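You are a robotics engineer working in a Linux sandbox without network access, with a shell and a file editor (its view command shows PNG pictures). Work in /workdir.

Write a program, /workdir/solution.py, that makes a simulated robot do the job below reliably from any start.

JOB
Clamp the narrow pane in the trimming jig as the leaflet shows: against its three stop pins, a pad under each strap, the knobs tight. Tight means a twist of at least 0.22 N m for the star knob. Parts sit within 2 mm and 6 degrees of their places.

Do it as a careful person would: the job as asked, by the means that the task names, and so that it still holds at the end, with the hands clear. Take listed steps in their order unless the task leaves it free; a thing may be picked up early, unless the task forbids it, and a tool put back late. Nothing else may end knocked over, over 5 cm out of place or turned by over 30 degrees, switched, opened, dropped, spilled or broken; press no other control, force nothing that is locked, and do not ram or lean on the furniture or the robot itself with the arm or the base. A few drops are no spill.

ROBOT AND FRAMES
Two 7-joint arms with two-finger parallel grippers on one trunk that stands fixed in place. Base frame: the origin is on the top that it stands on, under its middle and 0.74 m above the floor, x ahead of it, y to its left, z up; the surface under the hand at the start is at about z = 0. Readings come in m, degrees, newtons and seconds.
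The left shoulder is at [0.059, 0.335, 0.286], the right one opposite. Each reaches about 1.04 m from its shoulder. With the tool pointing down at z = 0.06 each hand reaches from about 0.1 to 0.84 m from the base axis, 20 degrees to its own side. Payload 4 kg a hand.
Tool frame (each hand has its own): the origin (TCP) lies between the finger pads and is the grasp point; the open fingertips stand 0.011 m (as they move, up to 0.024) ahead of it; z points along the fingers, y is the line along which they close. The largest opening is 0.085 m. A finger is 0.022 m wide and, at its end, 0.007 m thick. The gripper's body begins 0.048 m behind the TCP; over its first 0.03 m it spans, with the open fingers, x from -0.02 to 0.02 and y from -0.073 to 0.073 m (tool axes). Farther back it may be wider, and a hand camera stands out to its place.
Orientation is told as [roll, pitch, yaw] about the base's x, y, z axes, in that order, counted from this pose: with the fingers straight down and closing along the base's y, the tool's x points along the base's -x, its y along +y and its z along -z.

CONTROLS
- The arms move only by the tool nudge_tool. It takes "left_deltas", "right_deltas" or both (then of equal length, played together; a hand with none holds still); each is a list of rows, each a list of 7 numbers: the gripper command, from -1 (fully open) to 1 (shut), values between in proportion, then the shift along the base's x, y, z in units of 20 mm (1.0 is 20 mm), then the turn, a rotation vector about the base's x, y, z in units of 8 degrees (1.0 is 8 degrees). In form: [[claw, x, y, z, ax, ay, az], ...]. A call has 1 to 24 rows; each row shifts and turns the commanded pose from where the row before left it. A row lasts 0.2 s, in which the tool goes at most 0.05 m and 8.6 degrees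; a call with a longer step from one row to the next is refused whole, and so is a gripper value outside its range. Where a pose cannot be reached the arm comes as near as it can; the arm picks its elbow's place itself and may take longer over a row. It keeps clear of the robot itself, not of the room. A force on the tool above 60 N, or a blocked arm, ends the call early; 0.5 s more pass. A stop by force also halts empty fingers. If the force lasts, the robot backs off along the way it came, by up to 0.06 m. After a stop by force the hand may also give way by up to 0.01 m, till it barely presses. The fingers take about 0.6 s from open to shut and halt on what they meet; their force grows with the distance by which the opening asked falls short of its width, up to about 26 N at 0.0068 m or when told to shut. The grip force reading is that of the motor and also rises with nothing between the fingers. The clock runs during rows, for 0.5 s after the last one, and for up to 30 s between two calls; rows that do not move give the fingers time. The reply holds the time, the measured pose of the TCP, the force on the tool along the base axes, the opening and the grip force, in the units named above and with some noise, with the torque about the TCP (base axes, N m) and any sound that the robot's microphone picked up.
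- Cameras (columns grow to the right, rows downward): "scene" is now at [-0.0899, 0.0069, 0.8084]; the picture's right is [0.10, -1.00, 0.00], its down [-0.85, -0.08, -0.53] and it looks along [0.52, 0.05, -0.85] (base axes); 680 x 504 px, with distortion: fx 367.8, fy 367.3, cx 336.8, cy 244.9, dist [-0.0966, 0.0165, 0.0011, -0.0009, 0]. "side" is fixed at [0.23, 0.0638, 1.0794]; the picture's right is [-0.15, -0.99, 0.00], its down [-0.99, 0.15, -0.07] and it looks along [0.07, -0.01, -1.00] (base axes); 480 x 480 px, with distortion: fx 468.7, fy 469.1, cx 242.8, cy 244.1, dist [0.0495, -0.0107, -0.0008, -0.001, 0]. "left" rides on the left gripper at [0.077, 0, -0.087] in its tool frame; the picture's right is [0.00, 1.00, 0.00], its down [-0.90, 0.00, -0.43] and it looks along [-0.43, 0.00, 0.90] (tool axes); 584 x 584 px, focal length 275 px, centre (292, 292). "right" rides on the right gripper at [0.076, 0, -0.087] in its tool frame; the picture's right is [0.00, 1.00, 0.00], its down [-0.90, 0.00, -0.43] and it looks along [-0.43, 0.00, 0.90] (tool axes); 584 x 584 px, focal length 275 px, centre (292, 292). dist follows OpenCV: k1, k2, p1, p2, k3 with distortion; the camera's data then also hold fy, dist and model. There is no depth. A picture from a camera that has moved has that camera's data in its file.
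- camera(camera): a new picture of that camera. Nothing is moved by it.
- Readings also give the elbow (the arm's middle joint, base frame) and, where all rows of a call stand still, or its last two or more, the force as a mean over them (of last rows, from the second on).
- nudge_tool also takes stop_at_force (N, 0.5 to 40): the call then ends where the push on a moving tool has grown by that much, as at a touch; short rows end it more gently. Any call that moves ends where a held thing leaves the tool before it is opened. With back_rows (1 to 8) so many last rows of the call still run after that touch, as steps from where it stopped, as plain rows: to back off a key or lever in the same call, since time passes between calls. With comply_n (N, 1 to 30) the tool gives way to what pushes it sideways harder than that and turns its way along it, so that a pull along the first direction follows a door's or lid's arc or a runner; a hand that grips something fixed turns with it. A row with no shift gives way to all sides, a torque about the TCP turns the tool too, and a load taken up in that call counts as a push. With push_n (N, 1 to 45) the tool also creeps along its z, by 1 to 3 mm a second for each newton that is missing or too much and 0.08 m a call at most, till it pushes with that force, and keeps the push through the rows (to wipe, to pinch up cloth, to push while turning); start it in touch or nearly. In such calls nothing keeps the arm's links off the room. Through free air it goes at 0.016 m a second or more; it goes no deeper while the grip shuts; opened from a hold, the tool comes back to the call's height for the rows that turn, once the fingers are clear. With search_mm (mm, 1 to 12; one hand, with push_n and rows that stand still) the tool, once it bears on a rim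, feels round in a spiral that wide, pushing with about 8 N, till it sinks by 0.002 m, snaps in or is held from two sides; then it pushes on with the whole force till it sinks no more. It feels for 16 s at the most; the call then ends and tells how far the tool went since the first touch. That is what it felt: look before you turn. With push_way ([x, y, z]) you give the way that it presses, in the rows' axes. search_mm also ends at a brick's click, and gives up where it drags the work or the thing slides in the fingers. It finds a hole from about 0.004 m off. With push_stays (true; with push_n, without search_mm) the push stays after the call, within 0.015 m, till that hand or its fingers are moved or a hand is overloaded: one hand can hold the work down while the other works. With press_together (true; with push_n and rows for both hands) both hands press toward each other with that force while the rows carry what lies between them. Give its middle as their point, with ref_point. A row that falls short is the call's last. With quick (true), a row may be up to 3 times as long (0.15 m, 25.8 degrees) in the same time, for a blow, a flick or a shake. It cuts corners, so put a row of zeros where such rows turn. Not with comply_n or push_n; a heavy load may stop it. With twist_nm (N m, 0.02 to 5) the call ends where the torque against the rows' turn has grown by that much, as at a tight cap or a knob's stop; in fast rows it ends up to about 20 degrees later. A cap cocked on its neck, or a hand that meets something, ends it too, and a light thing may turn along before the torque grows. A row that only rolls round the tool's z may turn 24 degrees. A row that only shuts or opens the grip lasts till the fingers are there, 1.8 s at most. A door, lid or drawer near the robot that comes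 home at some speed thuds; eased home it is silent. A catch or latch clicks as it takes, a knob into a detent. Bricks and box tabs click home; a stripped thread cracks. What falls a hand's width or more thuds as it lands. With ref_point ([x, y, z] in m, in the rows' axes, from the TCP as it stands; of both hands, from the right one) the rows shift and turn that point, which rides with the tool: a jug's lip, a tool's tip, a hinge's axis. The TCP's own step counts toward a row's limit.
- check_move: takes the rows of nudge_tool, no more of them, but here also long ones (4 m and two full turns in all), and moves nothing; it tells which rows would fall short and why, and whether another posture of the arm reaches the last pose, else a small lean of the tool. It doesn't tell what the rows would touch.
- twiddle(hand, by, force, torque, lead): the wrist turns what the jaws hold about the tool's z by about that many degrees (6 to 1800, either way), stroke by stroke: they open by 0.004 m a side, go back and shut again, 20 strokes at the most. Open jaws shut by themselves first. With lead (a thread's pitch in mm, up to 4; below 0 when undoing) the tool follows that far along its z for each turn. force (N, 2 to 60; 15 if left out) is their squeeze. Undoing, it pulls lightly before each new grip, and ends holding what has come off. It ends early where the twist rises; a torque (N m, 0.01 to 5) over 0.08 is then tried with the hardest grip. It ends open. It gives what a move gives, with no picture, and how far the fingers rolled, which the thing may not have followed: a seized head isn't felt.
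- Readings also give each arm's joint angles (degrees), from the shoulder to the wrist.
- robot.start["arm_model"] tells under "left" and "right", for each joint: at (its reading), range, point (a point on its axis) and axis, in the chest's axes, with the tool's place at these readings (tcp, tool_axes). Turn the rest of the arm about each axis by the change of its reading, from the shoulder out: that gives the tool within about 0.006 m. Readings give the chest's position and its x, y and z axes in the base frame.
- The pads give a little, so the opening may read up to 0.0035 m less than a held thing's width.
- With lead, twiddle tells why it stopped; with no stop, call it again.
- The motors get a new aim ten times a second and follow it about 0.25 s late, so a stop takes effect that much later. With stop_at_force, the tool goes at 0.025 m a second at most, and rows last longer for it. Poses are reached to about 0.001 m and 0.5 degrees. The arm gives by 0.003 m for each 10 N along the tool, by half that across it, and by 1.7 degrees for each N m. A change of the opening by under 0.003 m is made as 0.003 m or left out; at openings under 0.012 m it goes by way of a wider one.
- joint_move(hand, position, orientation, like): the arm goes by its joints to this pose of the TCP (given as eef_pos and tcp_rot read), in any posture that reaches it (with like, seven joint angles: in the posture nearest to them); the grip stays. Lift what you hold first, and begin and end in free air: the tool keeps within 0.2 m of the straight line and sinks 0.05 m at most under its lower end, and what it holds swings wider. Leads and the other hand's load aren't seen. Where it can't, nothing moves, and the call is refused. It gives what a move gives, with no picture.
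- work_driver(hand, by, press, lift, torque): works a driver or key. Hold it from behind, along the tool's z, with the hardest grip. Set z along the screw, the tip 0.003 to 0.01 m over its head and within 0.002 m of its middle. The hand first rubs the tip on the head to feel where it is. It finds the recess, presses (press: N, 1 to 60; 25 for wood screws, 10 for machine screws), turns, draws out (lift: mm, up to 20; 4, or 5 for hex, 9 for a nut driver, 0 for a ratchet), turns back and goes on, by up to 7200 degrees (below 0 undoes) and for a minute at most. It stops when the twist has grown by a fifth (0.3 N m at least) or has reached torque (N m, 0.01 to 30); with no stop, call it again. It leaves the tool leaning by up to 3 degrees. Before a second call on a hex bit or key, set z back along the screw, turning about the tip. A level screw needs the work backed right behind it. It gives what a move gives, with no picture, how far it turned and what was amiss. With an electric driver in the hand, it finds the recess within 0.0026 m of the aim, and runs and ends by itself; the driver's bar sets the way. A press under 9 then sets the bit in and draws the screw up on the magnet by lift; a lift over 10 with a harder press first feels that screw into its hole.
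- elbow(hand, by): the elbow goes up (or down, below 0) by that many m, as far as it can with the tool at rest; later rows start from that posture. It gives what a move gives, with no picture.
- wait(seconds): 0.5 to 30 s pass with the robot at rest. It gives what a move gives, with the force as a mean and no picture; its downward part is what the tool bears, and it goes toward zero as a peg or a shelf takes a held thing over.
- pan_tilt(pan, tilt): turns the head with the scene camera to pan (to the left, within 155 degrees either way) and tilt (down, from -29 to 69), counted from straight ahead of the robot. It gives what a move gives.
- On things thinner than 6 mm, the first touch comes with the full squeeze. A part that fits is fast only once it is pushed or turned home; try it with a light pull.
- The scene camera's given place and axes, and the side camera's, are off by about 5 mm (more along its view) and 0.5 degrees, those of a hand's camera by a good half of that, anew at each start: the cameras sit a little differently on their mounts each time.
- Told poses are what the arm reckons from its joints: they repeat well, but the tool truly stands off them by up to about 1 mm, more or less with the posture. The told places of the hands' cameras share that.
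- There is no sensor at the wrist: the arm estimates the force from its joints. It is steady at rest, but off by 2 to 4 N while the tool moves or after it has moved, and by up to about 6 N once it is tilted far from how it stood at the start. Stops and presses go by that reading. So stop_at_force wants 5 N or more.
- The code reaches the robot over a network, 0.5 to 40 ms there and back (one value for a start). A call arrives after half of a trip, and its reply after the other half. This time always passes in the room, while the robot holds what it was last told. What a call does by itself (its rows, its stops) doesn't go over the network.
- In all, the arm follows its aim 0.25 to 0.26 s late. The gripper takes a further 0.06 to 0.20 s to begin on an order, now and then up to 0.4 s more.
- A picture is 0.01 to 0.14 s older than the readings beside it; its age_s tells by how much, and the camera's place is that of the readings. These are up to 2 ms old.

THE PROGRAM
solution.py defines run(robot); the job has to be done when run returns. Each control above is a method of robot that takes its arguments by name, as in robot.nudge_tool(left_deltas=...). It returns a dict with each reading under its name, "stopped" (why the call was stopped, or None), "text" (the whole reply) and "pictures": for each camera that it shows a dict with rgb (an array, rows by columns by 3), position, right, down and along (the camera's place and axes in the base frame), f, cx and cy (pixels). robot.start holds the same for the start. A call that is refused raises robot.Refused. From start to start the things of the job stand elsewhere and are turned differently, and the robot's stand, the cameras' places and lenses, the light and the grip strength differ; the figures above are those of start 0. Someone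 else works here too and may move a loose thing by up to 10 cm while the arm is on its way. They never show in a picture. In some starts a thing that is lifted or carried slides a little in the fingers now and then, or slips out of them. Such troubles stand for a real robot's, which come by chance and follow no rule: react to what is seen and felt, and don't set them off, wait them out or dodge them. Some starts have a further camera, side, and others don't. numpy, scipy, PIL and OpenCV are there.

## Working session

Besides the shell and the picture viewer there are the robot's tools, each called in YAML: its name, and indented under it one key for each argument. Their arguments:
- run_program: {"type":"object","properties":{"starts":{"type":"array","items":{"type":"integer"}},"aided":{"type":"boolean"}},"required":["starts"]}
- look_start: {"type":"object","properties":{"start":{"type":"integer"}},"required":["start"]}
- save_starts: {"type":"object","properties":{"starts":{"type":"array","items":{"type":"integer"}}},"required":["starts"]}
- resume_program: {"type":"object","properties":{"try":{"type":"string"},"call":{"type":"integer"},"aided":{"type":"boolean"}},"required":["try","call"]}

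Start 0 reads:
t: 0.0
left_eef_pos: [0.4072, 0.2134, 0.2948]
left_tcp_rot: [0.0, -0.1, -0.1]
left_wrist_force: [0.0, 0.0, 0.0]
left_torque: [0.0, 0.0, 0.0]
left_opening: 0.0851
left_grip_force: 0.1
left_joint angles: [-14.7, 12.7, -40.6, 97.9, 8.7, 72.5, 152.3]
left_elbow: [0.1441, 0.359, 0.697]
right_eef_pos: [0.4491, -0.099, 0.2796]
right_tcp_rot: [-0.1, 0.0, 0.0]
right_wrist_force: [0.0, 0.0, 0.0]
right_torque: [0.0, 0.0, 0.0]
right_opening: 0.0851
right_grip_force: 0.1
right_joint angles: [10.5, 24.1, -30.2, 84.6, 12.3, 74.6, 138.2]
right_elbow: [0.227, -0.305, 0.671]
chest position: [-0.0, 0.0, 0.2859]
chest axes: [[1.0, -0.0004, 0.0], [0.0004, 1.0, 0.0], [0.0, 0.0, 1.0]]
head pan, tilt: [5.6, 58.3]
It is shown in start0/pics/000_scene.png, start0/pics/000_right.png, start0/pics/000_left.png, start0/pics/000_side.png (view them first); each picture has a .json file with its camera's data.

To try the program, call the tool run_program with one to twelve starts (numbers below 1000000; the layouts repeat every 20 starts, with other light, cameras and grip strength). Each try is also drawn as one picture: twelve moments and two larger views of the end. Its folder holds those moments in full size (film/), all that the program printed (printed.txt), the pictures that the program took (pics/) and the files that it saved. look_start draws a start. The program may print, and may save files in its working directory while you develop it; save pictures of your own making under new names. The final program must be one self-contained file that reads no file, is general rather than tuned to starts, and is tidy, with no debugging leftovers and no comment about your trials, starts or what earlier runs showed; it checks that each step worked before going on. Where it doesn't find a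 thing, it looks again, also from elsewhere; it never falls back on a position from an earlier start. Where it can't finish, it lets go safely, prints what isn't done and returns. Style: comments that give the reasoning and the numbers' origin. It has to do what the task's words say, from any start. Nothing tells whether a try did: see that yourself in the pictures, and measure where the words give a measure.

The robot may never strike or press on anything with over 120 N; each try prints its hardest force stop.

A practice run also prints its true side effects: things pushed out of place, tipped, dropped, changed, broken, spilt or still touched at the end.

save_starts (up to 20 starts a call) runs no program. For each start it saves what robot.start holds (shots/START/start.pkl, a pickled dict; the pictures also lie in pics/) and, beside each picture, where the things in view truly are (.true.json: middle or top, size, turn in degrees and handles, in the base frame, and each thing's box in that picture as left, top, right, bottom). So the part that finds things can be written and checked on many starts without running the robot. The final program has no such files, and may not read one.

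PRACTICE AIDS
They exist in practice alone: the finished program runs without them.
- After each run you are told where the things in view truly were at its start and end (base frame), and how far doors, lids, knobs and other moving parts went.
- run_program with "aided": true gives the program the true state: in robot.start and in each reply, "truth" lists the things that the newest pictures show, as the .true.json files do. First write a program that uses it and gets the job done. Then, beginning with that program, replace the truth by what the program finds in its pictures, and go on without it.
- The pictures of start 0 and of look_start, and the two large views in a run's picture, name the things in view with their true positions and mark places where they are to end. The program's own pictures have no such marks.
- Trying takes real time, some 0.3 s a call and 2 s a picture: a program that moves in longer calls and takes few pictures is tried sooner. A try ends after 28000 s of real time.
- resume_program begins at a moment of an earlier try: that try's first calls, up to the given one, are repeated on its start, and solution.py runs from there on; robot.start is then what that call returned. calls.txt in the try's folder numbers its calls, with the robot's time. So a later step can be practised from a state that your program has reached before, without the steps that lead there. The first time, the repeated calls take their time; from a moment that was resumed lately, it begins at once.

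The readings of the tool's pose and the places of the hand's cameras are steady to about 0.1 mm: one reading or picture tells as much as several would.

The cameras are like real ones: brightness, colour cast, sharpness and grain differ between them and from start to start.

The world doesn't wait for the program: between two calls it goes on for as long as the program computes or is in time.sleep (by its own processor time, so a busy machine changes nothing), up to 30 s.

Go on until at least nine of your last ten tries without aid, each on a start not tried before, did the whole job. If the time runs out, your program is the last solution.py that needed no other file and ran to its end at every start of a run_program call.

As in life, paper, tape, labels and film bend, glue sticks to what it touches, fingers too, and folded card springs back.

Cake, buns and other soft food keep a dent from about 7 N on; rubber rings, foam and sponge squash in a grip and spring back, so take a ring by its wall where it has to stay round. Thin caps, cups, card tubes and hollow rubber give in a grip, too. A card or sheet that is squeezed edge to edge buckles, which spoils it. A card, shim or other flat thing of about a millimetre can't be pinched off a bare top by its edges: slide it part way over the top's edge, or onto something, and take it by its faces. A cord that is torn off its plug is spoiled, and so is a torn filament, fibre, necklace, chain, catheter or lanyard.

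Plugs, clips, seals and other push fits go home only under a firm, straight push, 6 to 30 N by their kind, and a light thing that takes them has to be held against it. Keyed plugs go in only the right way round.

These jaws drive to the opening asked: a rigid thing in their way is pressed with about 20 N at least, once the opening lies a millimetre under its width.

```bash
cd /workdir; ls -laR . | head -60; for f in start0/pics/*.json; do echo $f; cat $f; echo; done; nproc; free -g; python3 -c "import cv2, numpy, scipy; print(cv2.__version__, numpy.__version__, scipy.__version__)"
```

```text
.:
total 16
drwxr-xr-x  4 agent agent 4096 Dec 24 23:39 .
drwxr-xr-x 22 root  root  4096 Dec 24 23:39 ..
drwxr-xr-x  2 agent agent 4096 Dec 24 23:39 pics
drwxr-xr-x  3 agent agent 4096 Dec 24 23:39 start0

./pics:
total 8
drwxr-xr-x 2 agent agent 4096 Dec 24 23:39 .
drwxr-xr-x 4 agent agent 4096 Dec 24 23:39 ..

./start0:
total 12
drwxr-xr-x 3 agent agent 4096 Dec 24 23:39 .
drwxr-xr-x 4 agent agent 4096 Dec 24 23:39 ..
drwxr-xr-x 2 agent agent 4096 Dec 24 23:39 pics

./start0/pics:
total 1700
drwxr-xr-x 2 agent agent   4096 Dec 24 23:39 .
drwxr-xr-x 3 agent agent   4096 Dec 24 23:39 ..
-rw-r--r-- 1 agent agent    194 Jan  1  1970 000_left.json
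-rw-r--r-- 1 agent agent 445450 Jan  1  1970 000_left.png
-rw-r--r-- 1 agent agent    198 Jan  1  1970 000_right.json
-rw-r--r-- 1 agent agent 488679 Jan  1  1970 000_right.png
-rw-r--r-- 1 agent agent    278 Jan  1  1970 000_scene.json
-rw-r--r-- 1 agent agent 428901 Jan  1  1970 000_scene.png
-rw-r--r-- 1 agent agent    274 Jan  1  1970 000_side.json
-rw-r--r-- 1 agent agent 347731 Jan  1  1970 000_side.png
start0/pics/000_left.json
{"position": [0.3297, 0.2134, 0.3811], "right": [0.002, 1.0, 0.001], "down": [0.9022, -0.0023, 0.4315], "along": [0.4315, -0.0001, -0.9022], "f": 275.0, "cx": 292.0, "cy": 292.0, "age_s": 0.082}
start0/pics/000_right.json
{"position": [0.3723, -0.0987, 0.3663], "right": [0.0004, 1.0, -0.0007], "down": [0.9026, -0.0001, 0.4307], "along": [0.4307, -0.0008, -0.9026], "f": 275.0, "cx": 292.0, "cy": 292.0, "age_s": 0.084}
start0/pics/000_scene.json
{"position": [-0.0899, 0.0069, 0.8084], "right": [0.0971, -0.9953, 0.0], "down": [-0.8465, -0.0826, -0.5259], "along": [0.5234, 0.0511, -0.8505], "f": 367.8, "cx": 336.8, "cy": 244.9, "fy": 367.3, "dist": [-0.0966, 0.0165, 0.0011, -0.0009, 0], "model": "radial", "age_s": 0.101}
start0/pics/000_side.json
{"position": [0.23, 0.0638, 1.0794], "right": [-0.153, -0.9882, 0.0], "down": [-0.986, 0.1526, -0.0664], "along": [0.0657, -0.0102, -0.9978], "f": 468.7, "cx": 242.8, "cy": 244.1, "fy": 469.1, "dist": [0.0495, -0.0107, -0.0008, -0.001, 0], "model": "radial", "age_s": 0.079}
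2
               total        used        free      shared  buff/cache   available
Mem:               3           0           3           0           0           3
Swap:              0           0           0
4.12.0 2.3.5 1.16.1
```

View /workdir/start0/pics/000_scene.png

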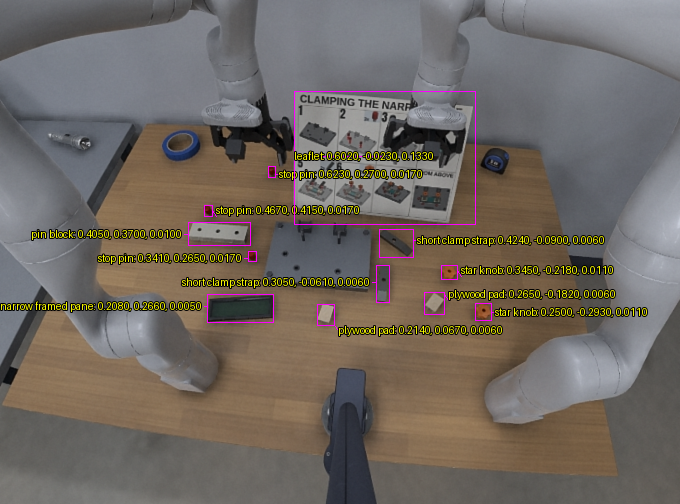

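View /workdir/start0/pics/000_right.png

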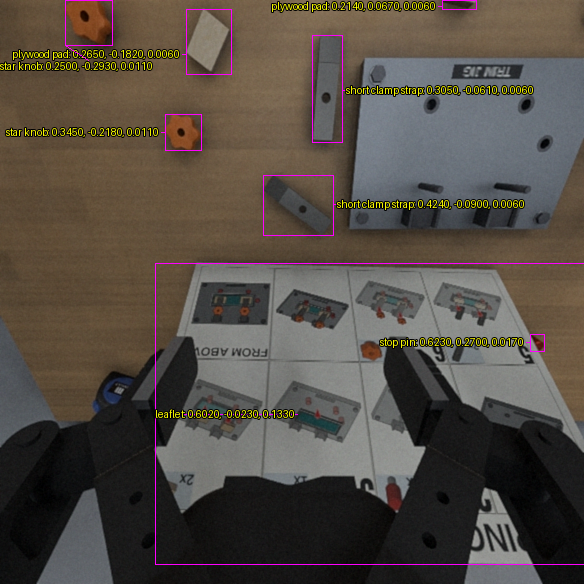

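View /workdir/start0/pics/000_left.png

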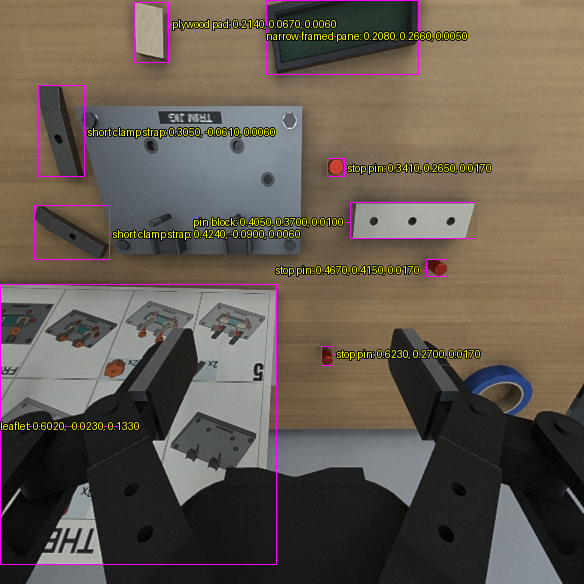

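View /workdir/start0/pics/000_side.png

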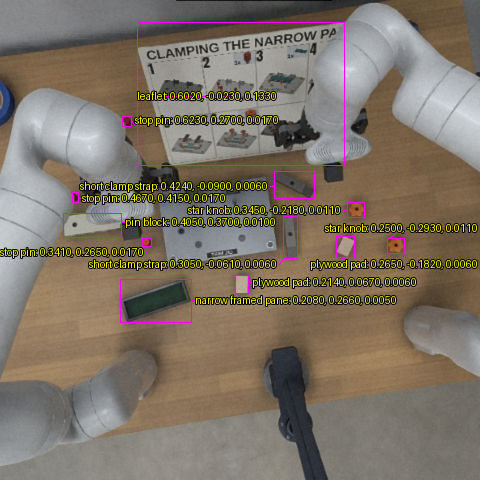

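save_starts:
  starts: [0,1,2,3,4,5,6,7,8,9,10,11,12,13,14,15,16,17,18,19]

```text
shots/0: start.pkl, pics/000_scene.true.json, pics/000_right.true.json, pics/000_left.true.json, pics/000_side.true.json
shots/1: start.pkl, pics/000_scene.true.json, pics/000_right.true.json, pics/000_left.true.json, pics/000_side.true.json
shots/2: start.pkl, pics/000_scene.true.json, pics/000_right.true.json, pics/000_left.true.json, pics/000_side.true.json
shots/3: start.pkl, pics/000_scene.true.json, pics/000_right.true.json, pics/000_left.true.json, pics/000_side.true.json
shots/4: start.pkl, pics/000_scene.true.json, pics/000_right.true.json, pics/000_left.true.json, pics/000_side.true.json
shots/5: start.pkl, pics/000_scene.true.json, pics/000_right.true.json, pics/000_left.true.json, pics/000_side.true.json
shots/6: start.pkl, pics/000_scene.true.json, pics/000_right.true.json, pics/000_left.true.json, pics/000_side.true.json
shots/7: start.pkl, pics/000_scene.true.json, pics/000_right.true.json, pics/000_left.true.json, pics/000_side.true.json
shots/8: start.pkl, pics/000_scene.true.json, pics/000_right.true.json, pics/000_left.true.json, pics/000_side.true.json
shots/9: start.pkl, pics/000_scene.true.json, pics/000_right.true.json, pics/000_left.true.json, pics/000_side.true.json
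shots/10: start.pkl, pics/000_scene.true.json, pics/000_right.true.json, pics/000_left.true.json, pics/000_side.true.json
shots/11: start.pkl, pics/000_scene.true.json, pics/000_right.true.json, pics/000_left.true.json, pics/000_side.true.json
shots/12: start.pkl, pics/000_scene.true.json, pics/000_right.true.json, pics/000_left.true.json, pics/000_side.true.json
shots/13: start.pkl, pics/000_scene.true.json, pics/000_right.true.json, pics/000_left.true.json, pics/000_side.true.json
shots/14: start.pkl, pics/000_scene.true.json, pics/000_right.true.json, pics/000_left.true.json, pics/000_side.true.json
shots/15: start.pkl, pics/000_scene.true.json, pics/000_right.true.json, pics/000_left.true.json, pics/000_side.true.json
shots/16: start.pkl, pics/000_scene.true.json, pics/000_right.true.json, pics/000_left.true.json, pics/000_side.true.json
shots/17: start.pkl, pics/000_scene.true.json, pics/000_right.true.json, pics/000_left.true.json, pics/000_side.true.json
shots/18: start.pkl, pics/000_scene.true.json, pics/000_right.true.json, pics/000_left.true.json, pics/000_side.true.json
shots/19: start.pkl, pics/000_scene.true.json, pics/000_right.true.json, pics/000_left.true.json, pics/000_side.true.json
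```

```bash
cd /workdir; ls -R shots | head -40; cat shots/0/pics/*scene.true.json 2>/dev/null || find shots/0 -type f
```

```text
shots:
0
1
10
11
12
13
14
15
16
17
18
19
2
3
4
5
6
7
8
9

shots/0:
pics
start.pkl

shots/0/pics:
000_left.json
000_left.png
000_left.true.json
000_right.json
000_right.png
000_right.true.json
000_scene.json
000_scene.png
000_scene.true.json
000_side.json
000_side.png
000_side.true.json

{"time_s": 0.0, "things": [{"name": "stop pin", "centre": [0.623, 0.27, 0.017], "size": [0.018, 0.018, 0.034], "yaw": -155.0, "tilt": 0, "foot_top_z": [0.0, 0.034], "box": [268, 166, 275, 177]}, {"name": "stop pin", "centre": [0.467, 0.415, 0.017], "size": [0.018, 0.018, 0.034], "yaw": 75.0, "tilt": 0, "foot_top_z": [0.0, 0.034], "box": [204, 205, 212, 216]}, {"name": "stop pin", "centre": [0.341, 0.265, 0.017], "size": [0.018, 0.018, 0.034], "yaw": 166.0, "tilt": 0, "foot_top_z": [0.0, 0.034], "box": [248, 251, 256, 261]}, {"name": "narrow framed pane", "centre": [0.208, 0.266, 0.005], "size": [0.15, 0.054, 0.01], "yaw": -80.0, "tilt": 0, "foot_top_z": [0.0, 0.011], "box": [207, 294, 273, 322]}, {"name": "plywood pad", "centre": [0.214, 0.067, 0.006], "size": [0.04, 0.028, 0.012], "yaw": 170.0, "tilt": 0, "foot_top_z": [0.0, 0.012], "box": [317, 304, 334, 325]}, {"name": "short clamp strap", "centre": [0.424, -0.09, 0.006], "size": [0.022, 0.093, 0.012], "yaw": -36.0, "tilt": 0, "foot_top_z": [0.0, 0.012], "box": [379, 229, 413, 257]}, {"name": "plywood pad", "centre": [0.265, -0.182, 0.006], "size": [0.04, 0.028, 0.012], "yaw": 146.0, "tilt": 0, "foot_top_z": [0.0, 0.012], "box": [424, 292, 444, 314]}, {"name": "short clamp strap", "centre": [0.305, -0.061, 0.006], "size": [0.022, 0.093, 0.012], "yaw": -93.0, "tilt": 0, "foot_top_z": [0.0, 0.012], "box": [376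, 265, 389, 302]}, {"name": "star knob", "centre": [0.25, -0.293, 0.011], "size": [0.034, 0.034, 0.022], "yaw": 73.0, "tilt": 0, "foot_top_z": [0.0, 0.022], "box": [475, 303, 491, 320]}, {"name": "star knob", "centre": [0.345, -0.218, 0.011], "size": [0.034, 0.034, 0.022], "yaw": -38.0, "tilt": 0, "foot_top_z": [0.0, 0.022], "box": [441, 265, 457, 279]}, {"name": "leaflet", "centre": [0.602, -0.023, 0.133], "size": [0.42, 0.193, 0.265], "yaw": -91.0, "tilt": 0, "foot_top_z": [0.0, 0.265], "box": [294, 91, 475, 224]}, {"name": "pin block", "centre": [0.405, 0.37, 0.01], "size": [0.15, 0.044, 0.02], "yaw": -90.0, "tilt": 0, "foot_top_z": [0.0, 0.02], "box": [188, 222, 250, 245]}]}
```

```bash
cd /workdir; cat > show.py <<'E'
import pickle, json, glob, numpy as np, cv2
ims=[]
for s in range(20):
    st=pickle.load(open(f'shots/{s}/start.pkl','rb'))
    print('==',s, list(st['pictures'].keys()), st['left_eef_pos'], st['right_eef_pos'], st.get('head pan, tilt'), st['chest position'])
    T={}
    for f in glob.glob(f'shots/{s}/pics/*.true.json'):
        for t in json.load(open(f))['things']:
            T[(t['name'],tuple(t['centre']))]=t
    for k in sorted(T): print('   ',k,T[k]['size'],T[k]['yaw'],T[k]['tilt'],T[k]['foot_top_z'], {a:b for a,b in T[k].items() if a not in ('name','centre','size','yaw','tilt','foot_top_z','box')})
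    ims.append(st['pictures']['scene']['rgb'])
print(st.keys())
print({k:v for k,v in st.items() if k not in('pictures',)})
for j in range(5):
    r=[cv2.resize(i,(680,504)) for i in ims[4*j:4*j+4]]
    cv2.imwrite(f'pics/sc{j}.png',np.vstack([np.hstack(r[:2]),np.hstack(r[2:])])[:,:,::-1])
E
python3 show.py > all.txt; head -60 all.txt; tail -3 all.txt; grep == all.txt; cut -d"'" -f2 all.txt | sort | uniq -c
```

```text
== 0 ['scene', 'right', 'left', 'side'] [0.4072, 0.2134, 0.2948] [0.4491, -0.099, 0.2796] [5.6, 58.3] [-0.0, 0.0, 0.2859]
    ('leaflet', (0.602, -0.023, 0.133)) [0.42, 0.193, 0.265] -91.0 0 [0.0, 0.265] {}
    ('narrow framed pane', (0.208, 0.266, 0.005)) [0.15, 0.054, 0.01] -80.0 0 [0.0, 0.011] {}
    ('pin block', (0.405, 0.37, 0.01)) [0.15, 0.044, 0.02] -90.0 0 [0.0, 0.02] {}
    ('plywood pad', (0.214, 0.067, 0.006)) [0.04, 0.028, 0.012] 170.0 0 [0.0, 0.012] {}
    ('plywood pad', (0.265, -0.182, 0.006)) [0.04, 0.028, 0.012] 146.0 0 [0.0, 0.012] {}
    ('short clamp strap', (0.305, -0.061, 0.006)) [0.022, 0.093, 0.012] -93.0 0 [0.0, 0.012] {}
    ('short clamp strap', (0.424, -0.09, 0.006)) [0.022, 0.093, 0.012] -36.0 0 [0.0, 0.012] {}
    ('star knob', (0.25, -0.293, 0.011)) [0.034, 0.034, 0.022] 73.0 0 [0.0, 0.022] {}
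    ('star knob', (0.345, -0.218, 0.011)) [0.034, 0.034, 0.022] -38.0 0 [0.0, 0.022] {}
    ('stop pin', (0.341, 0.265, 0.017)) [0.018, 0.018, 0.034] 166.0 0 [0.0, 0.034] {}
    ('stop pin', (0.467, 0.415, 0.017)) [0.018, 0.018, 0.034] 75.0 0 [0.0, 0.034] {}
    ('stop pin', (0.623, 0.27, 0.017)) [0.018, 0.018, 0.034] -155.0 0 [0.0, 0.034] {}
== 1 ['scene', 'right', 'left', 'side'] [0.425, 0.1753, 0.2779] [0.4927, -0.2302, 0.2886] [-16.3, 68.8] [0.0, 0.0, 0.2859]
    ('leaflet', (0.568, -0.04, 0.133)) [0.42, 0.193, 0.265] -95.0 0 [0.0, 0.265] {}
    ('narrow framed pane', (0.099, 0.165, 0.005)) [0.15, 0.054, 0.01] 33.0 0 [0.0, 0.011] {}
    ('pin block', (0.355, 0.32, 0.01)) [0.15, 0.044, 0.02] -90.0 0 [0.0, 0.02] {}
    ('plywood pad', (0.132, -0.185, 0.006)) [0.04, 0.028, 0.012] 59.0 0 [0.0, 0.012] {}
    ('plywood pad', (0.141, 0.051, 0.006)) [0.04, 0.028, 0.012] 128.0 0 [0.0, 0.012] {}
    ('short clamp strap', (0.269, -0.159, 0.006)) [0.022, 0.093, 0.012] 54.0 0 [0.0, 0.012] {}
    ('short clamp strap', (0.388, -0.186, 0.006)) [0.022, 0.093, 0.012] -61.0 0 [0.0, 0.012] {}
    ('star knob', (0.17, -0.313, 0.011)) [0.034, 0.034, 0.022] -134.0 0 [0.0, 0.022] {}
    ('star knob', (0.306, -0.369, 0.011)) [0.034, 0.034, 0.022] -79.0 0 [0.0, 0.022] {}
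    ('stop pin', (0.286, 0.277, 0.017)) [0.018, 0.018, 0.034] -149.0 0 [0.0, 0.034] {}
    ('stop pin', (0.423, 0.266, 0.017)) [0.018, 0.018, 0.034] -134.0 0 [0.0, 0.034] {}
    ('stop pin', (0.466, 0.204, 0.017)) [0.018, 0.018, 0.034] -169.0 0 [0.0, 0.034] {}
    ('tape measure', (0.675, -0.43, 0.033)) [0.072, 0.032, 0.067] -115.0 1 [0.0, 0.067] {}
== 2 ['scene', 'right', 'left', 'side'] [0.4348, 0.1493, 0.3271] [0.4617, -0.2869, 0.3439] [5.3, 67.6] [-0.0001, -0.0001, 0.2859]
    ('leaflet', (0.609, -0.068, 0.133)) [0.42, 0.193, 0.265] -97.0 0 [0.0, 0.265] {}
    ('narrow framed pane', (0.186, 0.257, 0.005)) [0.15, 0.054, 0.01] 64.0 0 [0.0, 0.011] {}
    ('pin block', (0.405, 0.27, 0.01)) [0.15, 0.044, 0.02] -90.0 0 [0.0, 0.02] {}
    ('plywood pad', (0.179, -0.129, 0.006)) [0.04, 0.028, 0.012] -104.0 0 [0.0, 0.012] {}
    ('plywood pad', (0.21, -0.229, 0.006)) [0.04, 0.028, 0.012] -9.0 0 [0.0, 0.012] {}
    ('short clamp strap', (0.26, -0.299, 0.006)) [0.022, 0.093, 0.012] -65.0 0 [0.0, 0.012] {}
    ('short clamp strap', (0.37, -0.218, 0.006)) [0.022, 0.093, 0.012] 96.0 0 [0.0, 0.012] {}
    ('star knob', (0.3, -0.457, 0.011)) [0.034, 0.034, 0.022] 108.0 0 [0.0, 0.022] {}
    ('star knob', (0.443, -0.353, 0.011)) [0.034, 0.034, 0.022] -54.0 0 [0.0, 0.022] {}
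    ('stop pin', (0.328, 0.415, 0.017)) [0.018, 0.018, 0.034] -137.0 0 [0.0, 0.034] {}
    ('stop pin', (0.425, 0.184, 0.017)) [0.018, 0.018, 0.034] -83.0 0 [0.0, 0.034] {}
    ('stop pin', (0.512, 0.236, 0.017)) [0.018, 0.018, 0.034] 70.0 0 [0.0, 0.034] {}
== 3 ['scene', 'right', 'left', 'side'] [0.3566, 0.1192, 0.3729] [0.4944, -0.2261, 0.312] [6.9, 62.0] [0.0001, -0.0, 0.2857]
    ('leaflet', (0.678, -0.124, 0.133)) [0.42, 0.193, 0.265] -81.0 0 [0.0, 0.265] {}
    ('narrow framed pane', (0.267, 0.246, 0.005)) [0.15, 0.054, 0.01] -88.0 0 [0.0, 0.011] {}
    ('pin block', (0.405, 0.27, 0.01)) [0.15, 0.044, 0.02] -90.0 0 [0.0, 0.02] {}
    ('plywood pad', (0.203, -0.042, 0.006)) [0.04, 0.028, 0.012] 37.0 0 [0.0, 0.012] {}
    ('plywood pad', (0.209, -0.186, 0.006)) [0.04, 0.028, 0.012] -93.0 0 [0.0, 0.012] {}
    ('short clamp strap', (0.321, -0.273, 0.006)) [0.022, 0.093, 0.012] -40.0 0 [0.0, 0.012] {}
    ('short clamp strap', (0.436, -0.19, 0.006)) [0.022, 0.093, 0.012] 101.0 0 [0.0, 0.012] {}
    ('star knob', (0.179, -0.321, 0.011)) [0.034, 0.034, 0.022] 1.0 0 [0.0, 0.022] {}
    ('star knob', (0.452, -0.336, 0.011)) [0.034, 0.034, 0.022] -145.0 0 [0.0, 0.022] {}
    ('stop pin', (0.333, 0.309, 0.017)) [0.018, 0.018, 0.034] 121.0 0 [0.0, 0.034] {}
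    ('stop pin', (0.508, 0.125, 0.017)) [0.018, 0.018, 0.034] -28.0 0 [0.0, 0.034] {}
    ('stop pin', (0.581, 0.191, 0.017)) [0.018, 0.018, 0.034] 97.0 0 [0.0, 0.034] {}
    ('tape measure', (0.725, -0.48, 0.033)) [0.072, 0.032, 0.067] -115.0 1 [0.0, 0.067] {}
== 4 ['scene', 'right', 'left', 'side'] [0.4264, 0.1724, 0.3181] [0.4334, -0.1538, 0.3259] [6.6, 60.8] [0.0001, -0.0, 0.2859]
    ('leaflet', (0.678, 0.079, 0.133)) [0.42, 0.193, 0.265] -85.0 0 [0.0, 0.265] {}
    ('narrow framed pane', (0.276, 0.31, 0.005)) [0.15, 0.054, 0.01] -84.0 0 [0.0, 0.011] {}
    ('pin block', (0.405, 0.27, 0.01)) [0.15, 0.044, 0.02] -90.0 0 [0.0, 0.02] {}
    ('plywood pad', (0.217, -0.059, 0.006)) [0.04, 0.028, 0.012] -28.0 0 [0.0, 0.012] {}
    ('plywood pad', (0.31, -0.285, 0.006)) [0.04, 0.028, 0.012] 109.0 0 [0.0, 0.012] {}
    ('stop pin', (0.469, -0.09, 0.017)) [0.018, 0.018, 0.034] -128.0 0 [0.0, 0.034] {}
dict_keys(['stopped', 'text', 't', 'left_eef_pos', 'left_tcp_rot', 'left_wrist_force', 'left_torque', 'left_opening', 'left_grip_force', 'left_joint angles', 'left_elbow', 'right_eef_pos', 'right_tcp_rot', 'right_wrist_force', 'right_torque', 'right_opening', 'right_grip_force', 'right_joint angles', 'right_elbow', 'chest position', 'chest axes', 'head pan, tilt', 'pictures', 'arm_model'])
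{'stopped': None, 'text': 't: 0.0\nleft_eef_pos: [0.5415, -0.0475, 0.2999]\nleft_tcp_rot: [0.0, 0.0, 0.0]\nleft_wrist_force: [0.0, 0.0, 0.0]\nleft_torque: [0.0, 0.0, 0.0]\nleft_opening: 0.0851\nleft_grip_force: 0.1\nleft_joint angles: [34.7, 45.7, -10.2, 39.6, 7.3, 95.1, 138.8]\nleft_elbow: [0.3099, 0.164, 0.581]\nright_eef_pos: [0.4307, -0.5139, 0.3638]\nright_tcp_rot: [0.0, -0.1, 0.0]\nright_wrist_force: [0.0, 0.0, 0.0]\nright_torque: [0.0, 0.0, 0.0]\nright_opening: 0.0851\nright_grip_force: 0.0\nright_joint angles: [2.1, 15.1, 39.1, 81.1, -9.6, 86.9, -143.4]\nright_elbow: [0.174, -0.3329, 0.6911]\nchest position: [0.0002, 0.0, 0.2859]\nchest axes: [[1.0, -0.0004, 0.0], [0.0004, 1.0, 0.0], [0.0, 0.0, 1.0]]\nhead pan, tilt: [-13.7, 66.3]', 't': 0.0, 'left_eef_pos': [0.5415, -0.0475, 0.2999], 'left_tcp_rot': [0.0, 0.0, 0.0], 'left_wrist_force': [0.0, 0.0, 0.0], 'left_torque': [0.0, 0.0, 0.0], 'left_opening': 0.0851, 'left_grip_force': 0.1, 'left_joint angles': [34.7, 45.7, -10.2, 39.6, 7.3, 95.1, 138.8], 'left_elbow': [0.3099, 0.164, 0.581], 'right_eef_pos': [0.4307, -0.5139, 0.3638], 'right_tcp_rot': [0.0, -0.1, 0.0], 'right_wrist_force': [0.0, 0.0, 0.0], 'right_torque': [0.0, 0.0, 0.0], 'right_opening': 0.0851, 'right_grip_force': 0.0, 'right_joint angles': [2.1, 15.1, 39.1, 81.1, -9.6, 86.9, -143.4], 'right_elbow': [0.174, -0.3329, 0.6911], 'chest position': [0.0002, 0.0, 0.2859], 'chest axes': [[1.0, -0.0004, 0.0], [0.0004, 1.0, 0.0], [0.0, 0.0, 1.0]], 'head pan, tilt': [-13.7, 66.3], 'arm_model': {'left': {'at': [34.65, 45.69, -10.23, 39.6, 7.33, 95.13, 138.84], 'range': [[-175.0, 175.0], [-126.0, 126.0], [-175.0, 175.0], [2.0, 145.0], [-175.0, 175.0], [-117.0, 117.0], [-175.0, 175.0]], 'point': [[0.06, 0.33, -0.1283], [0.0631, 0.3344, 0.0], [0.1905, 0.2541, 0.147],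 [0.3101, 0.1638, 0.2948], [0.4622, 0.0224, 0.3142], [0.5415, -0.0472, 0.3236], [0.5413, -0.0473, 0.1562]], 'axis': [[0.0, 0.0, -1.0], [0.5686, 0.8226, 0.0], [0.5887, -0.4069, 0.6985], [0.6616, 0.739, -0.127], [0.7497, -0.6558, 0.0893], [0.6584, 0.7527, 0.0], [-0.0002, 0.0001, -1.0]], 'slides': [False, False, False, False, False, False, False], 'tcp': [0.5413, -0.0473, 0.0141], 'tool_axes': [[-1.0, 0.0002, 0.0002], [0.0002, 1.0, 0.0001], [-0.0002, 0.0001, -1.0]]}, 'right': {'at': [2.1, 15.13, 39.1, 81.15, -9.59, 86.95, -143.42], 'range': [[-175.0, 175.0], [-126.0, 126.0], [-175.0, 175.0], [2.0, 145.0], [-175.0, 175.0], [-117.0, 117.0], [-175.0, 175.0]], 'point': [[0.06, -0.33, -0.1283], [0.0602, -0.3354, 0.0], [0.1153, -0.3397, 0.2031], [0.1739, -0.3326, 0.4052], [0.3449, -0.4514, 0.3933], [0.43, -0.5142, 0.3879], [0.4305, -0.514, 0.2204]], 'axis': [[0.0, 0.0, 1.0], [-0.0366, 0.9993, 0.0], [-0.2609, -0.0096, -0.9653], [0.58, 0.7978, -0.1646], [-0.8027, 0.5941, 0.0516], [0.595, 0.8037, 0.0018], [-0.0024, -0.0005, 1.0]], 'slides': [False, False, False, False, False, False, False], 'tcp': [0.4309, -0.5139, 0.0784], 'tool_axes': [[-1.0, -0.0011, -0.0024], [-0.0011, 1.0, 0.0005], [0.0024, 0.0005, -1.0]]}}}
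== 0 ['scene', 'right', 'left', 'side'] [0.4072, 0.2134, 0.2948] [0.4491, -0.099, 0.2796] [5.6, 58.3] [-0.0, 0.0, 0.2859]
== 1 ['scene', 'right', 'left', 'side'] [0.425, 0.1753, 0.2779] [0.4927, -0.2302, 0.2886] [-16.3, 68.8] [0.0, 0.0, 0.2859]
== 2 ['scene', 'right', 'left', 'side'] [0.4348, 0.1493, 0.3271] [0.4617, -0.2869, 0.3439] [5.3, 67.6] [-0.0001, -0.0001, 0.2859]
== 3 ['scene', 'right', 'left', 'side'] [0.3566, 0.1192, 0.3729] [0.4944, -0.2261, 0.312] [6.9, 62.0] [0.0001, -0.0, 0.2857]
== 4 ['scene', 'right', 'left', 'side'] [0.4264, 0.1724, 0.3181] [0.4334, -0.1538, 0.3259] [6.6, 60.8] [0.0001, -0.0, 0.2859]
== 5 ['scene', 'right', 'left', 'side'] [0.4592, -0.0245, 0.3608] [0.33, -0.4905, 0.3741] [-27.1, 61.9] [0.0002, 0.0, 0.2858]
== 6 ['scene', 'right', 'left', 'side'] [0.5144, 0.3768, 0.337] [0.3644, -0.0925, 0.352] [10.0, 62.6] [0.0001, 0.0, 0.2859]
== 7 ['scene', 'right', 'left', 'side'] [0.4445, 0.1179, 0.3312] [0.4868, -0.243, 0.3094] [-3.5, 63.9] [-0.0, 0.0001, 0.2859]
== 8 ['scene', 'right', 'left', 'side'] [0.4541, -0.0722, 0.3701] [0.4094, -0.4747, 0.3185] [-30.8, 68.8] [0.0, 0.0001, 0.2859]
== 9 ['scene', 'right', 'left', 'side'] [0.44, 0.1357, 0.3243] [0.3918, -0.2409, 0.3671] [-7.3, 57.3] [0.0001, 0.0001, 0.2858]
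== 10 ['scene', 'right', 'left', 'side'] [0.4334, 0.1531, 0.3345] [0.4188, -0.1898, 0.3571] [2.1, 62.3] [0.0001, 0.0001, 0.2857]
== 11 ['scene', 'right', 'left', 'side'] [0.3677, 0.0799, 0.3393] [0.482, -0.2519, 0.3278] [1.0, 61.6] [-0.0001, 0.0, 0.2858]
== 12 ['scene', 'right', 'left', 'side'] [0.4508, 0.0894, 0.3115] [0.4092, -0.21, 0.3394] [-7.5, 62.6] [-0.0001, 0.0001, 0.2859]
== 13 ['scene', 'right', 'left', 'side'] [0.4529, -0.081, 0.3548] [0.3969, -0.4856, 0.3273] [-29.1, 68.7] [0.0, -0.0, 0.2858]
== 14 ['scene', 'right', 'left', 'side'] [0.4274, 0.1698, 0.3389] [0.4237, -0.1793, 0.3466] [-13.1, 68.8] [-0.0001, -0.0002, 0.2858]
== 15 ['scene', 'right', 'left', 'side'] [0.5414, 0.0458, 0.2968] [0.3618, -0.2839, 0.3626] [-9.3, 62.5] [0.0001, -0.0001, 0.2857]
== 16 ['scene', 'right', 'left', 'side'] [0.437, 0.1416, 0.3281] [0.492, -0.2309, 0.2863] [0.0, 66.7] [0.0001, -0.0, 0.2857]
== 17 ['scene', 'right', 'left', 'side'] [0.4587, 0.0323, 0.3738] [0.3575, -0.289, 0.3622] [-2.0, 68.8] [-0.0001, -0.0001, 0.2859]
== 18 ['scene', 'right', 'left', 'side'] [0.4534, 0.3012, 0.3318] [0.4511, -0.0895, 0.2932] [-9.5, 62.5] [-0.0, -0.0, 0.2859]
== 19 ['scene', 'right', 'left', 'side'] [0.5415, -0.0475, 0.2999] [0.4307, -0.5139, 0.3638] [-13.7, 66.3] [0.0002, 0.0, 0.2859]
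     20 leaflet
      2 masking tape
     20 narrow framed pane
     20 pin block
     40 plywood pad
     20 scene
     40 short clamp strap
     40 star knob
     60 stop pin
      2 stopped
      6 tape measure
```

```bash
cd /workdir; sed -n 60,300p all.txt | grep -v "^dict\|^{" | sed 's/ {}//' | awk '{$1=$1};1' | cut -c1-120 | grep -v "pad\|knob" | sed "s/\[0.018, 0.018, 0.034\]//; s/\[0.022, 0.093, 0.012\]//; s/\[0.15, 0.054, 0.01\]//; s/\[0.42, 0.193, 0.265\]//;s/\[0.15, 0.044, 0.02\]//; s/ 0 \[0.0, [0-9.]*\]//; s/'scene', 'right', 'left', 'side'//" | tr '\n' ' ' | sed 's/==/\n==/g'
```

```text
('short clamp strap', (0.339, -0.195, 0.006))  -67.0 ('short clamp strap', (0.473, -0.201, 0.006))  -83.0 ('stop pin', (0.42, 0.162, 0.009))  -175.0 90 [-0.002, 0.019] ('stop pin', (0.48, 0.219, 0.017))  86.0 ('stop pin', (0.489, 0.353, 0.017))  87.0 
== 5 [] [0.4592, -0.0245, 0.3608] [0.33, -0.4905, 0.3741] [-27.1, 61.9] [0.0002, 0.0, 0. ('leaflet', (0.659, -0.066, 0.133))  -79.0 ('narrow framed pane', (0.259, 0.076, 0.005))  70.0 ('pin block', (0.405, 0.12, 0.01))  -90.0 ('short clamp strap', (0.443, -0.42, 0.006))  -80.0 ('short clamp strap', (0.509, -0.349, 0.006))  80.0 ('stop pin', (0.479, -0.041, 0.017))  -53.0 ('stop pin', (0.492, 0.18, 0.017))  -166.0 ('stop pin', (0.493, 0.125, 0.017))  -27.0 
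== 6 [] [0.5144, 0.3768, 0.337] [0.3644, -0.0925, 0.352] [10.0, 62.6] [0.0001, 0.0, 0.28 ('leaflet', (0.628, 0.008, 0.133))  -100.0 ('masking tape', (0.715, 0.58, 0.013)) [0.112, 0.112, 0.025] -90.0 ('narrow framed pane', (0.273, 0.361, 0.005))  117.0 ('pin block', (0.405, 0.37, 0.01))  -90.0 ('short clamp strap', (0.335, -0.185, 0.006))  -69.0 ('short clamp strap', (0.415, -0.067, 0.006))  -56.0 ('stop pin', (0.493, 0.337, 0.017))  -22.0 ('stop pin', (0.548, 0.271, 0.017))  0.0 ('stop pin', (0.574, 0.444, 0.017))  127.0 
== 7 [] [0.4445, 0.1179, 0.3312] [0.4868, -0.243, 0.3094] [-3.5, 63.9] [-0.0, 0.0001, 0. ('leaflet', (0.636, 0.017, 0.133))  -92.0 ('narrow framed pane', (0.174, 0.254, 0.005))  -69.0 ('pin block', (0.491, 0.164, 0.01))  -92.0 ('short clamp strap', (0.397, -0.205, 0.006))  -45.0 ('short clamp strap', (0.418, -0.323, 0.006))  61.0 ('stop pin', (0.344, 0.385, 0.017))  165.0 ('stop pin', (0.361, 0.298, 0.017))  -101.0 ('stop pin', (0.489, 0.114, 0.023))  -92.0 0 [0.006, 0.04] ('tape measure', (0.725, -0.48, 0.033)) [0.072, 0.032, 0.067] -115.0 1 [0.0, 0.067] 
== 8 [] [0.4541, -0.0722, 0.3701] [0.4094, -0.4747, 0.3185] [-30.8, 68.8] [0.0, 0.0001,  ('leaflet', (0.6, -0.221, 0.133))  -93.0 ('narrow framed pane', (0.152, 0.072, 0.005))  -47.0 ('pin block', (0.355, 0.07, 0.01))  -90.0 ('short clamp strap', (0.373, -0.403, 0.006))  1.0 ('short clamp strap', (0.47, -0.527, 0.006))  179.0 ('stop pin', (0.259, 0.118, 0.017))  -124.0 ('stop pin', (0.268, 0.037, 0.017))  -120.0 ('stop pin', (0.442, 0.073, 0.017))  52.0 ('tape measure', (0.675, -0.68, 0.033)) [0.072, 0.032, 0.067] -115.0 1 [0.0, 0.067] 
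== 9 [] [0.44, 0.1357, 0.3243] [0.3918, -0.2409, 0.3671] [-7.3, 57.3] [0.0001, 0.0001, 0 ('leaflet', (0.625, -0.042, 0.133))  -78.0 ('narrow framed pane', (0.214, 0.299, 0.005))  -57.0 ('pin block', (0.405, 0.27, 0.01))  -90.0 ('short clamp strap', (0.417, -0.178, 0.006))  74.0 ('short clamp strap', (0.443, -0.299, 0.006))  21.0 ('stop pin', (0.263, 0.167, 0.017))  -70.0 ('stop pin', (0.506, 0.389, 0.017))  116.0 ('stop pin', (0.509, 0.286, 0.017))  -132.0 
== 10 [] [0.4334, 0.1531, 0.3345] [0.4188, -0.1898, 0.3571] [2.1, 62.3] [0.0001, 0.0001, ('leaflet', (0.674, -0.02, 0.133))  -100.0 ('narrow framed pane', (0.227, 0.278, 0.005))  -83.0 ('pin block', (0.405, 0.27, 0.01))  -90.0 ('short clamp strap', (0.341, -0.193, 0.006))  -102.0 ('short clamp strap', (0.456, -0.208, 0.006))  -104.0 ('stop pin', (0.353, 0.4, 0.017))  -28.0 ('stop pin', (0.474, 0.254, 0.017))  76.0 ('stop pin', (0.518, 0.05, 0.017))  -16.0 
== 11 [] [0.3677, 0.0799, 0.3393] [0.482, -0.2519, 0.3278] [1.0, 61.6] [-0.0001, 0.0, 0. ('leaflet', (0.639, 0.089, 0.133))  -92.0 ('narrow framed pane', (0.22, 0.289, 0.005))  87.0 ('pin block', (0.405, 0.27, 0.01))  -90.0 ('short clamp strap', (0.458, -0.301, 0.006))  116.0 ('short clamp strap', (0.496, -0.213, 0.006))  123.0 ('stop pin', (0.446, 0.161, 0.017))  -119.0 ('stop pin', (0.497, 0.205, 0.017))  -141.0 ('stop pin', (0.513, 0.352, 0.017))  50.0 ('tape measure', (0.725, -0.48, 0.033)) [0.072, 0.032, 0.067] -115.0 1 [0.0, 0.067] 
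== 12 [] [0.4508, 0.0894, 0.3115] [0.4092, -0.21, 0.3394] [-7.5, 62.6] [-0.0001, 0.0001, ('leaflet', (0.64, -0.038, 0.133))  -107.0 ('narrow framed pane', (0.264, 0.254, 0.005))  -61.0 ('pin block', (0.396, 0.278, 0.01))  -100.0 ('short clamp strap', (0.286, -0.22, 0.006))  -101.0 ('short clamp strap', (0.37, -0.195, 0.006))  -6.0 ('stop pin', (0.396, 0.278, 0.023))  -100.0 0 [0.006, 0.04] ('stop pin', (0.491, 0.244, 0.017))  -160.0 ('stop pin', (0.567, 0.281, 0.017))  -41.0 
== 13 [] [0.4529, -0.081, 0.3548] [0.3969, -0.4856, 0.3273] [-29.1, 68.7] [0.0, -0.0, 0. ('leaflet', (0.634, -0.139, 0.133))  -82.0 ('narrow framed pane', (0.165, -0.007, 0.005))  148.0 ('pin block', (0.355, 0.07, 0.01))  -90.0 ('short clamp strap', (0.35, -0.412, 0.006))  175.0 ('short clamp strap', (0.433, -0.324, 0.006))  -45.0 ('stop pin', (0.284, 0.024, 0.017))  -118.0 ('stop pin', (0.45, -0.044, 0.017))  51.0 ('stop pin', (0.459, 0.111, 0.017))  -40.0 
== 14 [] [0.4274, 0.1698, 0.3389] [0.4237, -0.1793, 0.3466] [-13.1, 68.8] [-0.0001, -0.0 ('leaflet', (0.645, 0.078, 0.133))  -85.0 ('narrow framed pane', (0.274, 0.234, 0.005))  -142.0 ('pin block', (0.405, 0.27, 0.01))  -90.0 ('short clamp strap', (0.419, -0.25, 0.006))  -101.0 ('short clamp strap', (0.453, -0.189, 0.006))  74.0 ('stop pin', (0.472, 0.273, 0.017))  -139.0 ('stop pin', (0.486, 0.114, 0.017))  136.0 ('stop pin', (0.515, 0.331, 0.017))  160.0 
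== 15 [] [0.5414, 0.0458, 0.2968] [0.3618, -0.2839, 0.3626] [-9.3, 62.5] [0.0001, -0.000 ('leaflet', (0.6, 0.007, 0.133))  -85.0 ('narrow framed pane', (0.206, 0.236, 0.005))  140.0 ('pin block', (0.405, 0.17, 0.01))  -90.0 ('short clamp strap', (0.456, -0.346, 0.006))  -111.0 ('short clamp strap', (0.511, -0.264, 0.006))  -100.0 ('stop pin', (0.336, 0.284, 0.017))  177.0 ('stop pin', (0.378, 0.067, 0.017))  50.0 ('stop pin', (0.381, 0.328, 0.017))  -137.0 
== 16 [] [0.437, 0.1416, 0.3281] [0.492, -0.2309, 0.2863] [0.0, 66.7] [0.0001, -0.0, 0.2 ('leaflet', (0.667, 0.039, 0.133))  -83.0 ('narrow framed pane', (0.2, 0.174, 0.005))  -77.0 ('pin block', (0.405, 0.27, 0.01))  -90.0 ('short clamp strap', (0.375, -0.142, 0.006))  -93.0 ('short clamp strap', (0.387, -0.192, 0.006))  -95.0 ('stop pin', (0.334, 0.252, 0.017))  -57.0 ('stop pin', (0.491, 0.27, 0.017))  -134.0 ('stop pin', (0.502, 0.052, 0.017))  141.0 ('tape measure', (0.725, -0.48, 0.033)) [0.072, 0.032, 0.067] -115.0 1 [0.0, 0.067] 
== 17 [] [0.4587, 0.0323, 0.3738] [0.3575, -0.289, 0.3622] [-2.0, 68.8] [-0.0001, -0.000 ('leaflet', (0.657, -0.096, 0.133))  -85.0 ('narrow framed pane', (0.159, 0.02, 0.005))  -75.0 ('pin block', (0.405, 0.17, 0.01))  -90.0 ('short clamp strap', (0.397, -0.288, 0.006))  -149.0 ('short clamp strap', (0.476, -0.294, 0.006))  16.0 ('stop pin', (0.317, 0.109, 0.017))  -150.0 ('stop pin', (0.507, 0.044, 0.017))  -150.0 ('stop pin', (0.512, 0.227, 0.017))  61.0 
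== 18 [] [0.4534, 0.3012, 0.3318] [0.4511, -0.0895, 0.2932] [-9.5, 62.5] [-0.0, -0.0, 0. ('leaflet', (0.598, -0.024, 0.133))  -92.0 ('narrow framed pane', (0.232, 0.238, 0.005))  -118.0 ('pin block', (0.39, 0.406, 0.01))  -98.0 ('short clamp strap', (0.404, -0.12, 0.006))  -102.0 ('short clamp strap', (0.433, -0.209, 0.006))  -132.0 ('stop pin', (0.329, 0.311, 0.017))  -129.0 ('stop pin', (0.39, 0.406, 0.023))  -98.0 0 [0.006, 0.04] ('stop pin', (0.581, 0.34, 0.017))  45.0 
== 19 [] [0.5415, -0.0475, 0.2999] [0.4307, -0.5139, 0.3638] [-13.7, 66.3] [0.0002, 0.0, ('leaflet', (0.586, -0.359, 0.133))  -102.0 ('masking tape', (0.715, 0.23, 0.013)) [0.112, 0.112, 0.025] -90.0 ('narrow framed pane', (0.216, -0.004, 0.005))  158.0 ('pin block', (0.405, 0.02, 0.01))  -90.0 ('short clamp strap', (0.381, -0.484, 0.006))  104.0 ('short clamp strap', (0.395, -0.64, 0.006))  -177.0 ('stop pin', (0.36, -0.083, 0.017))  -104.0 ('stop pin', (0.467, 0.045, 0.017))  -152.0 ('stop pin', (0.469, -0.09, 0.017))  -128.0 
```

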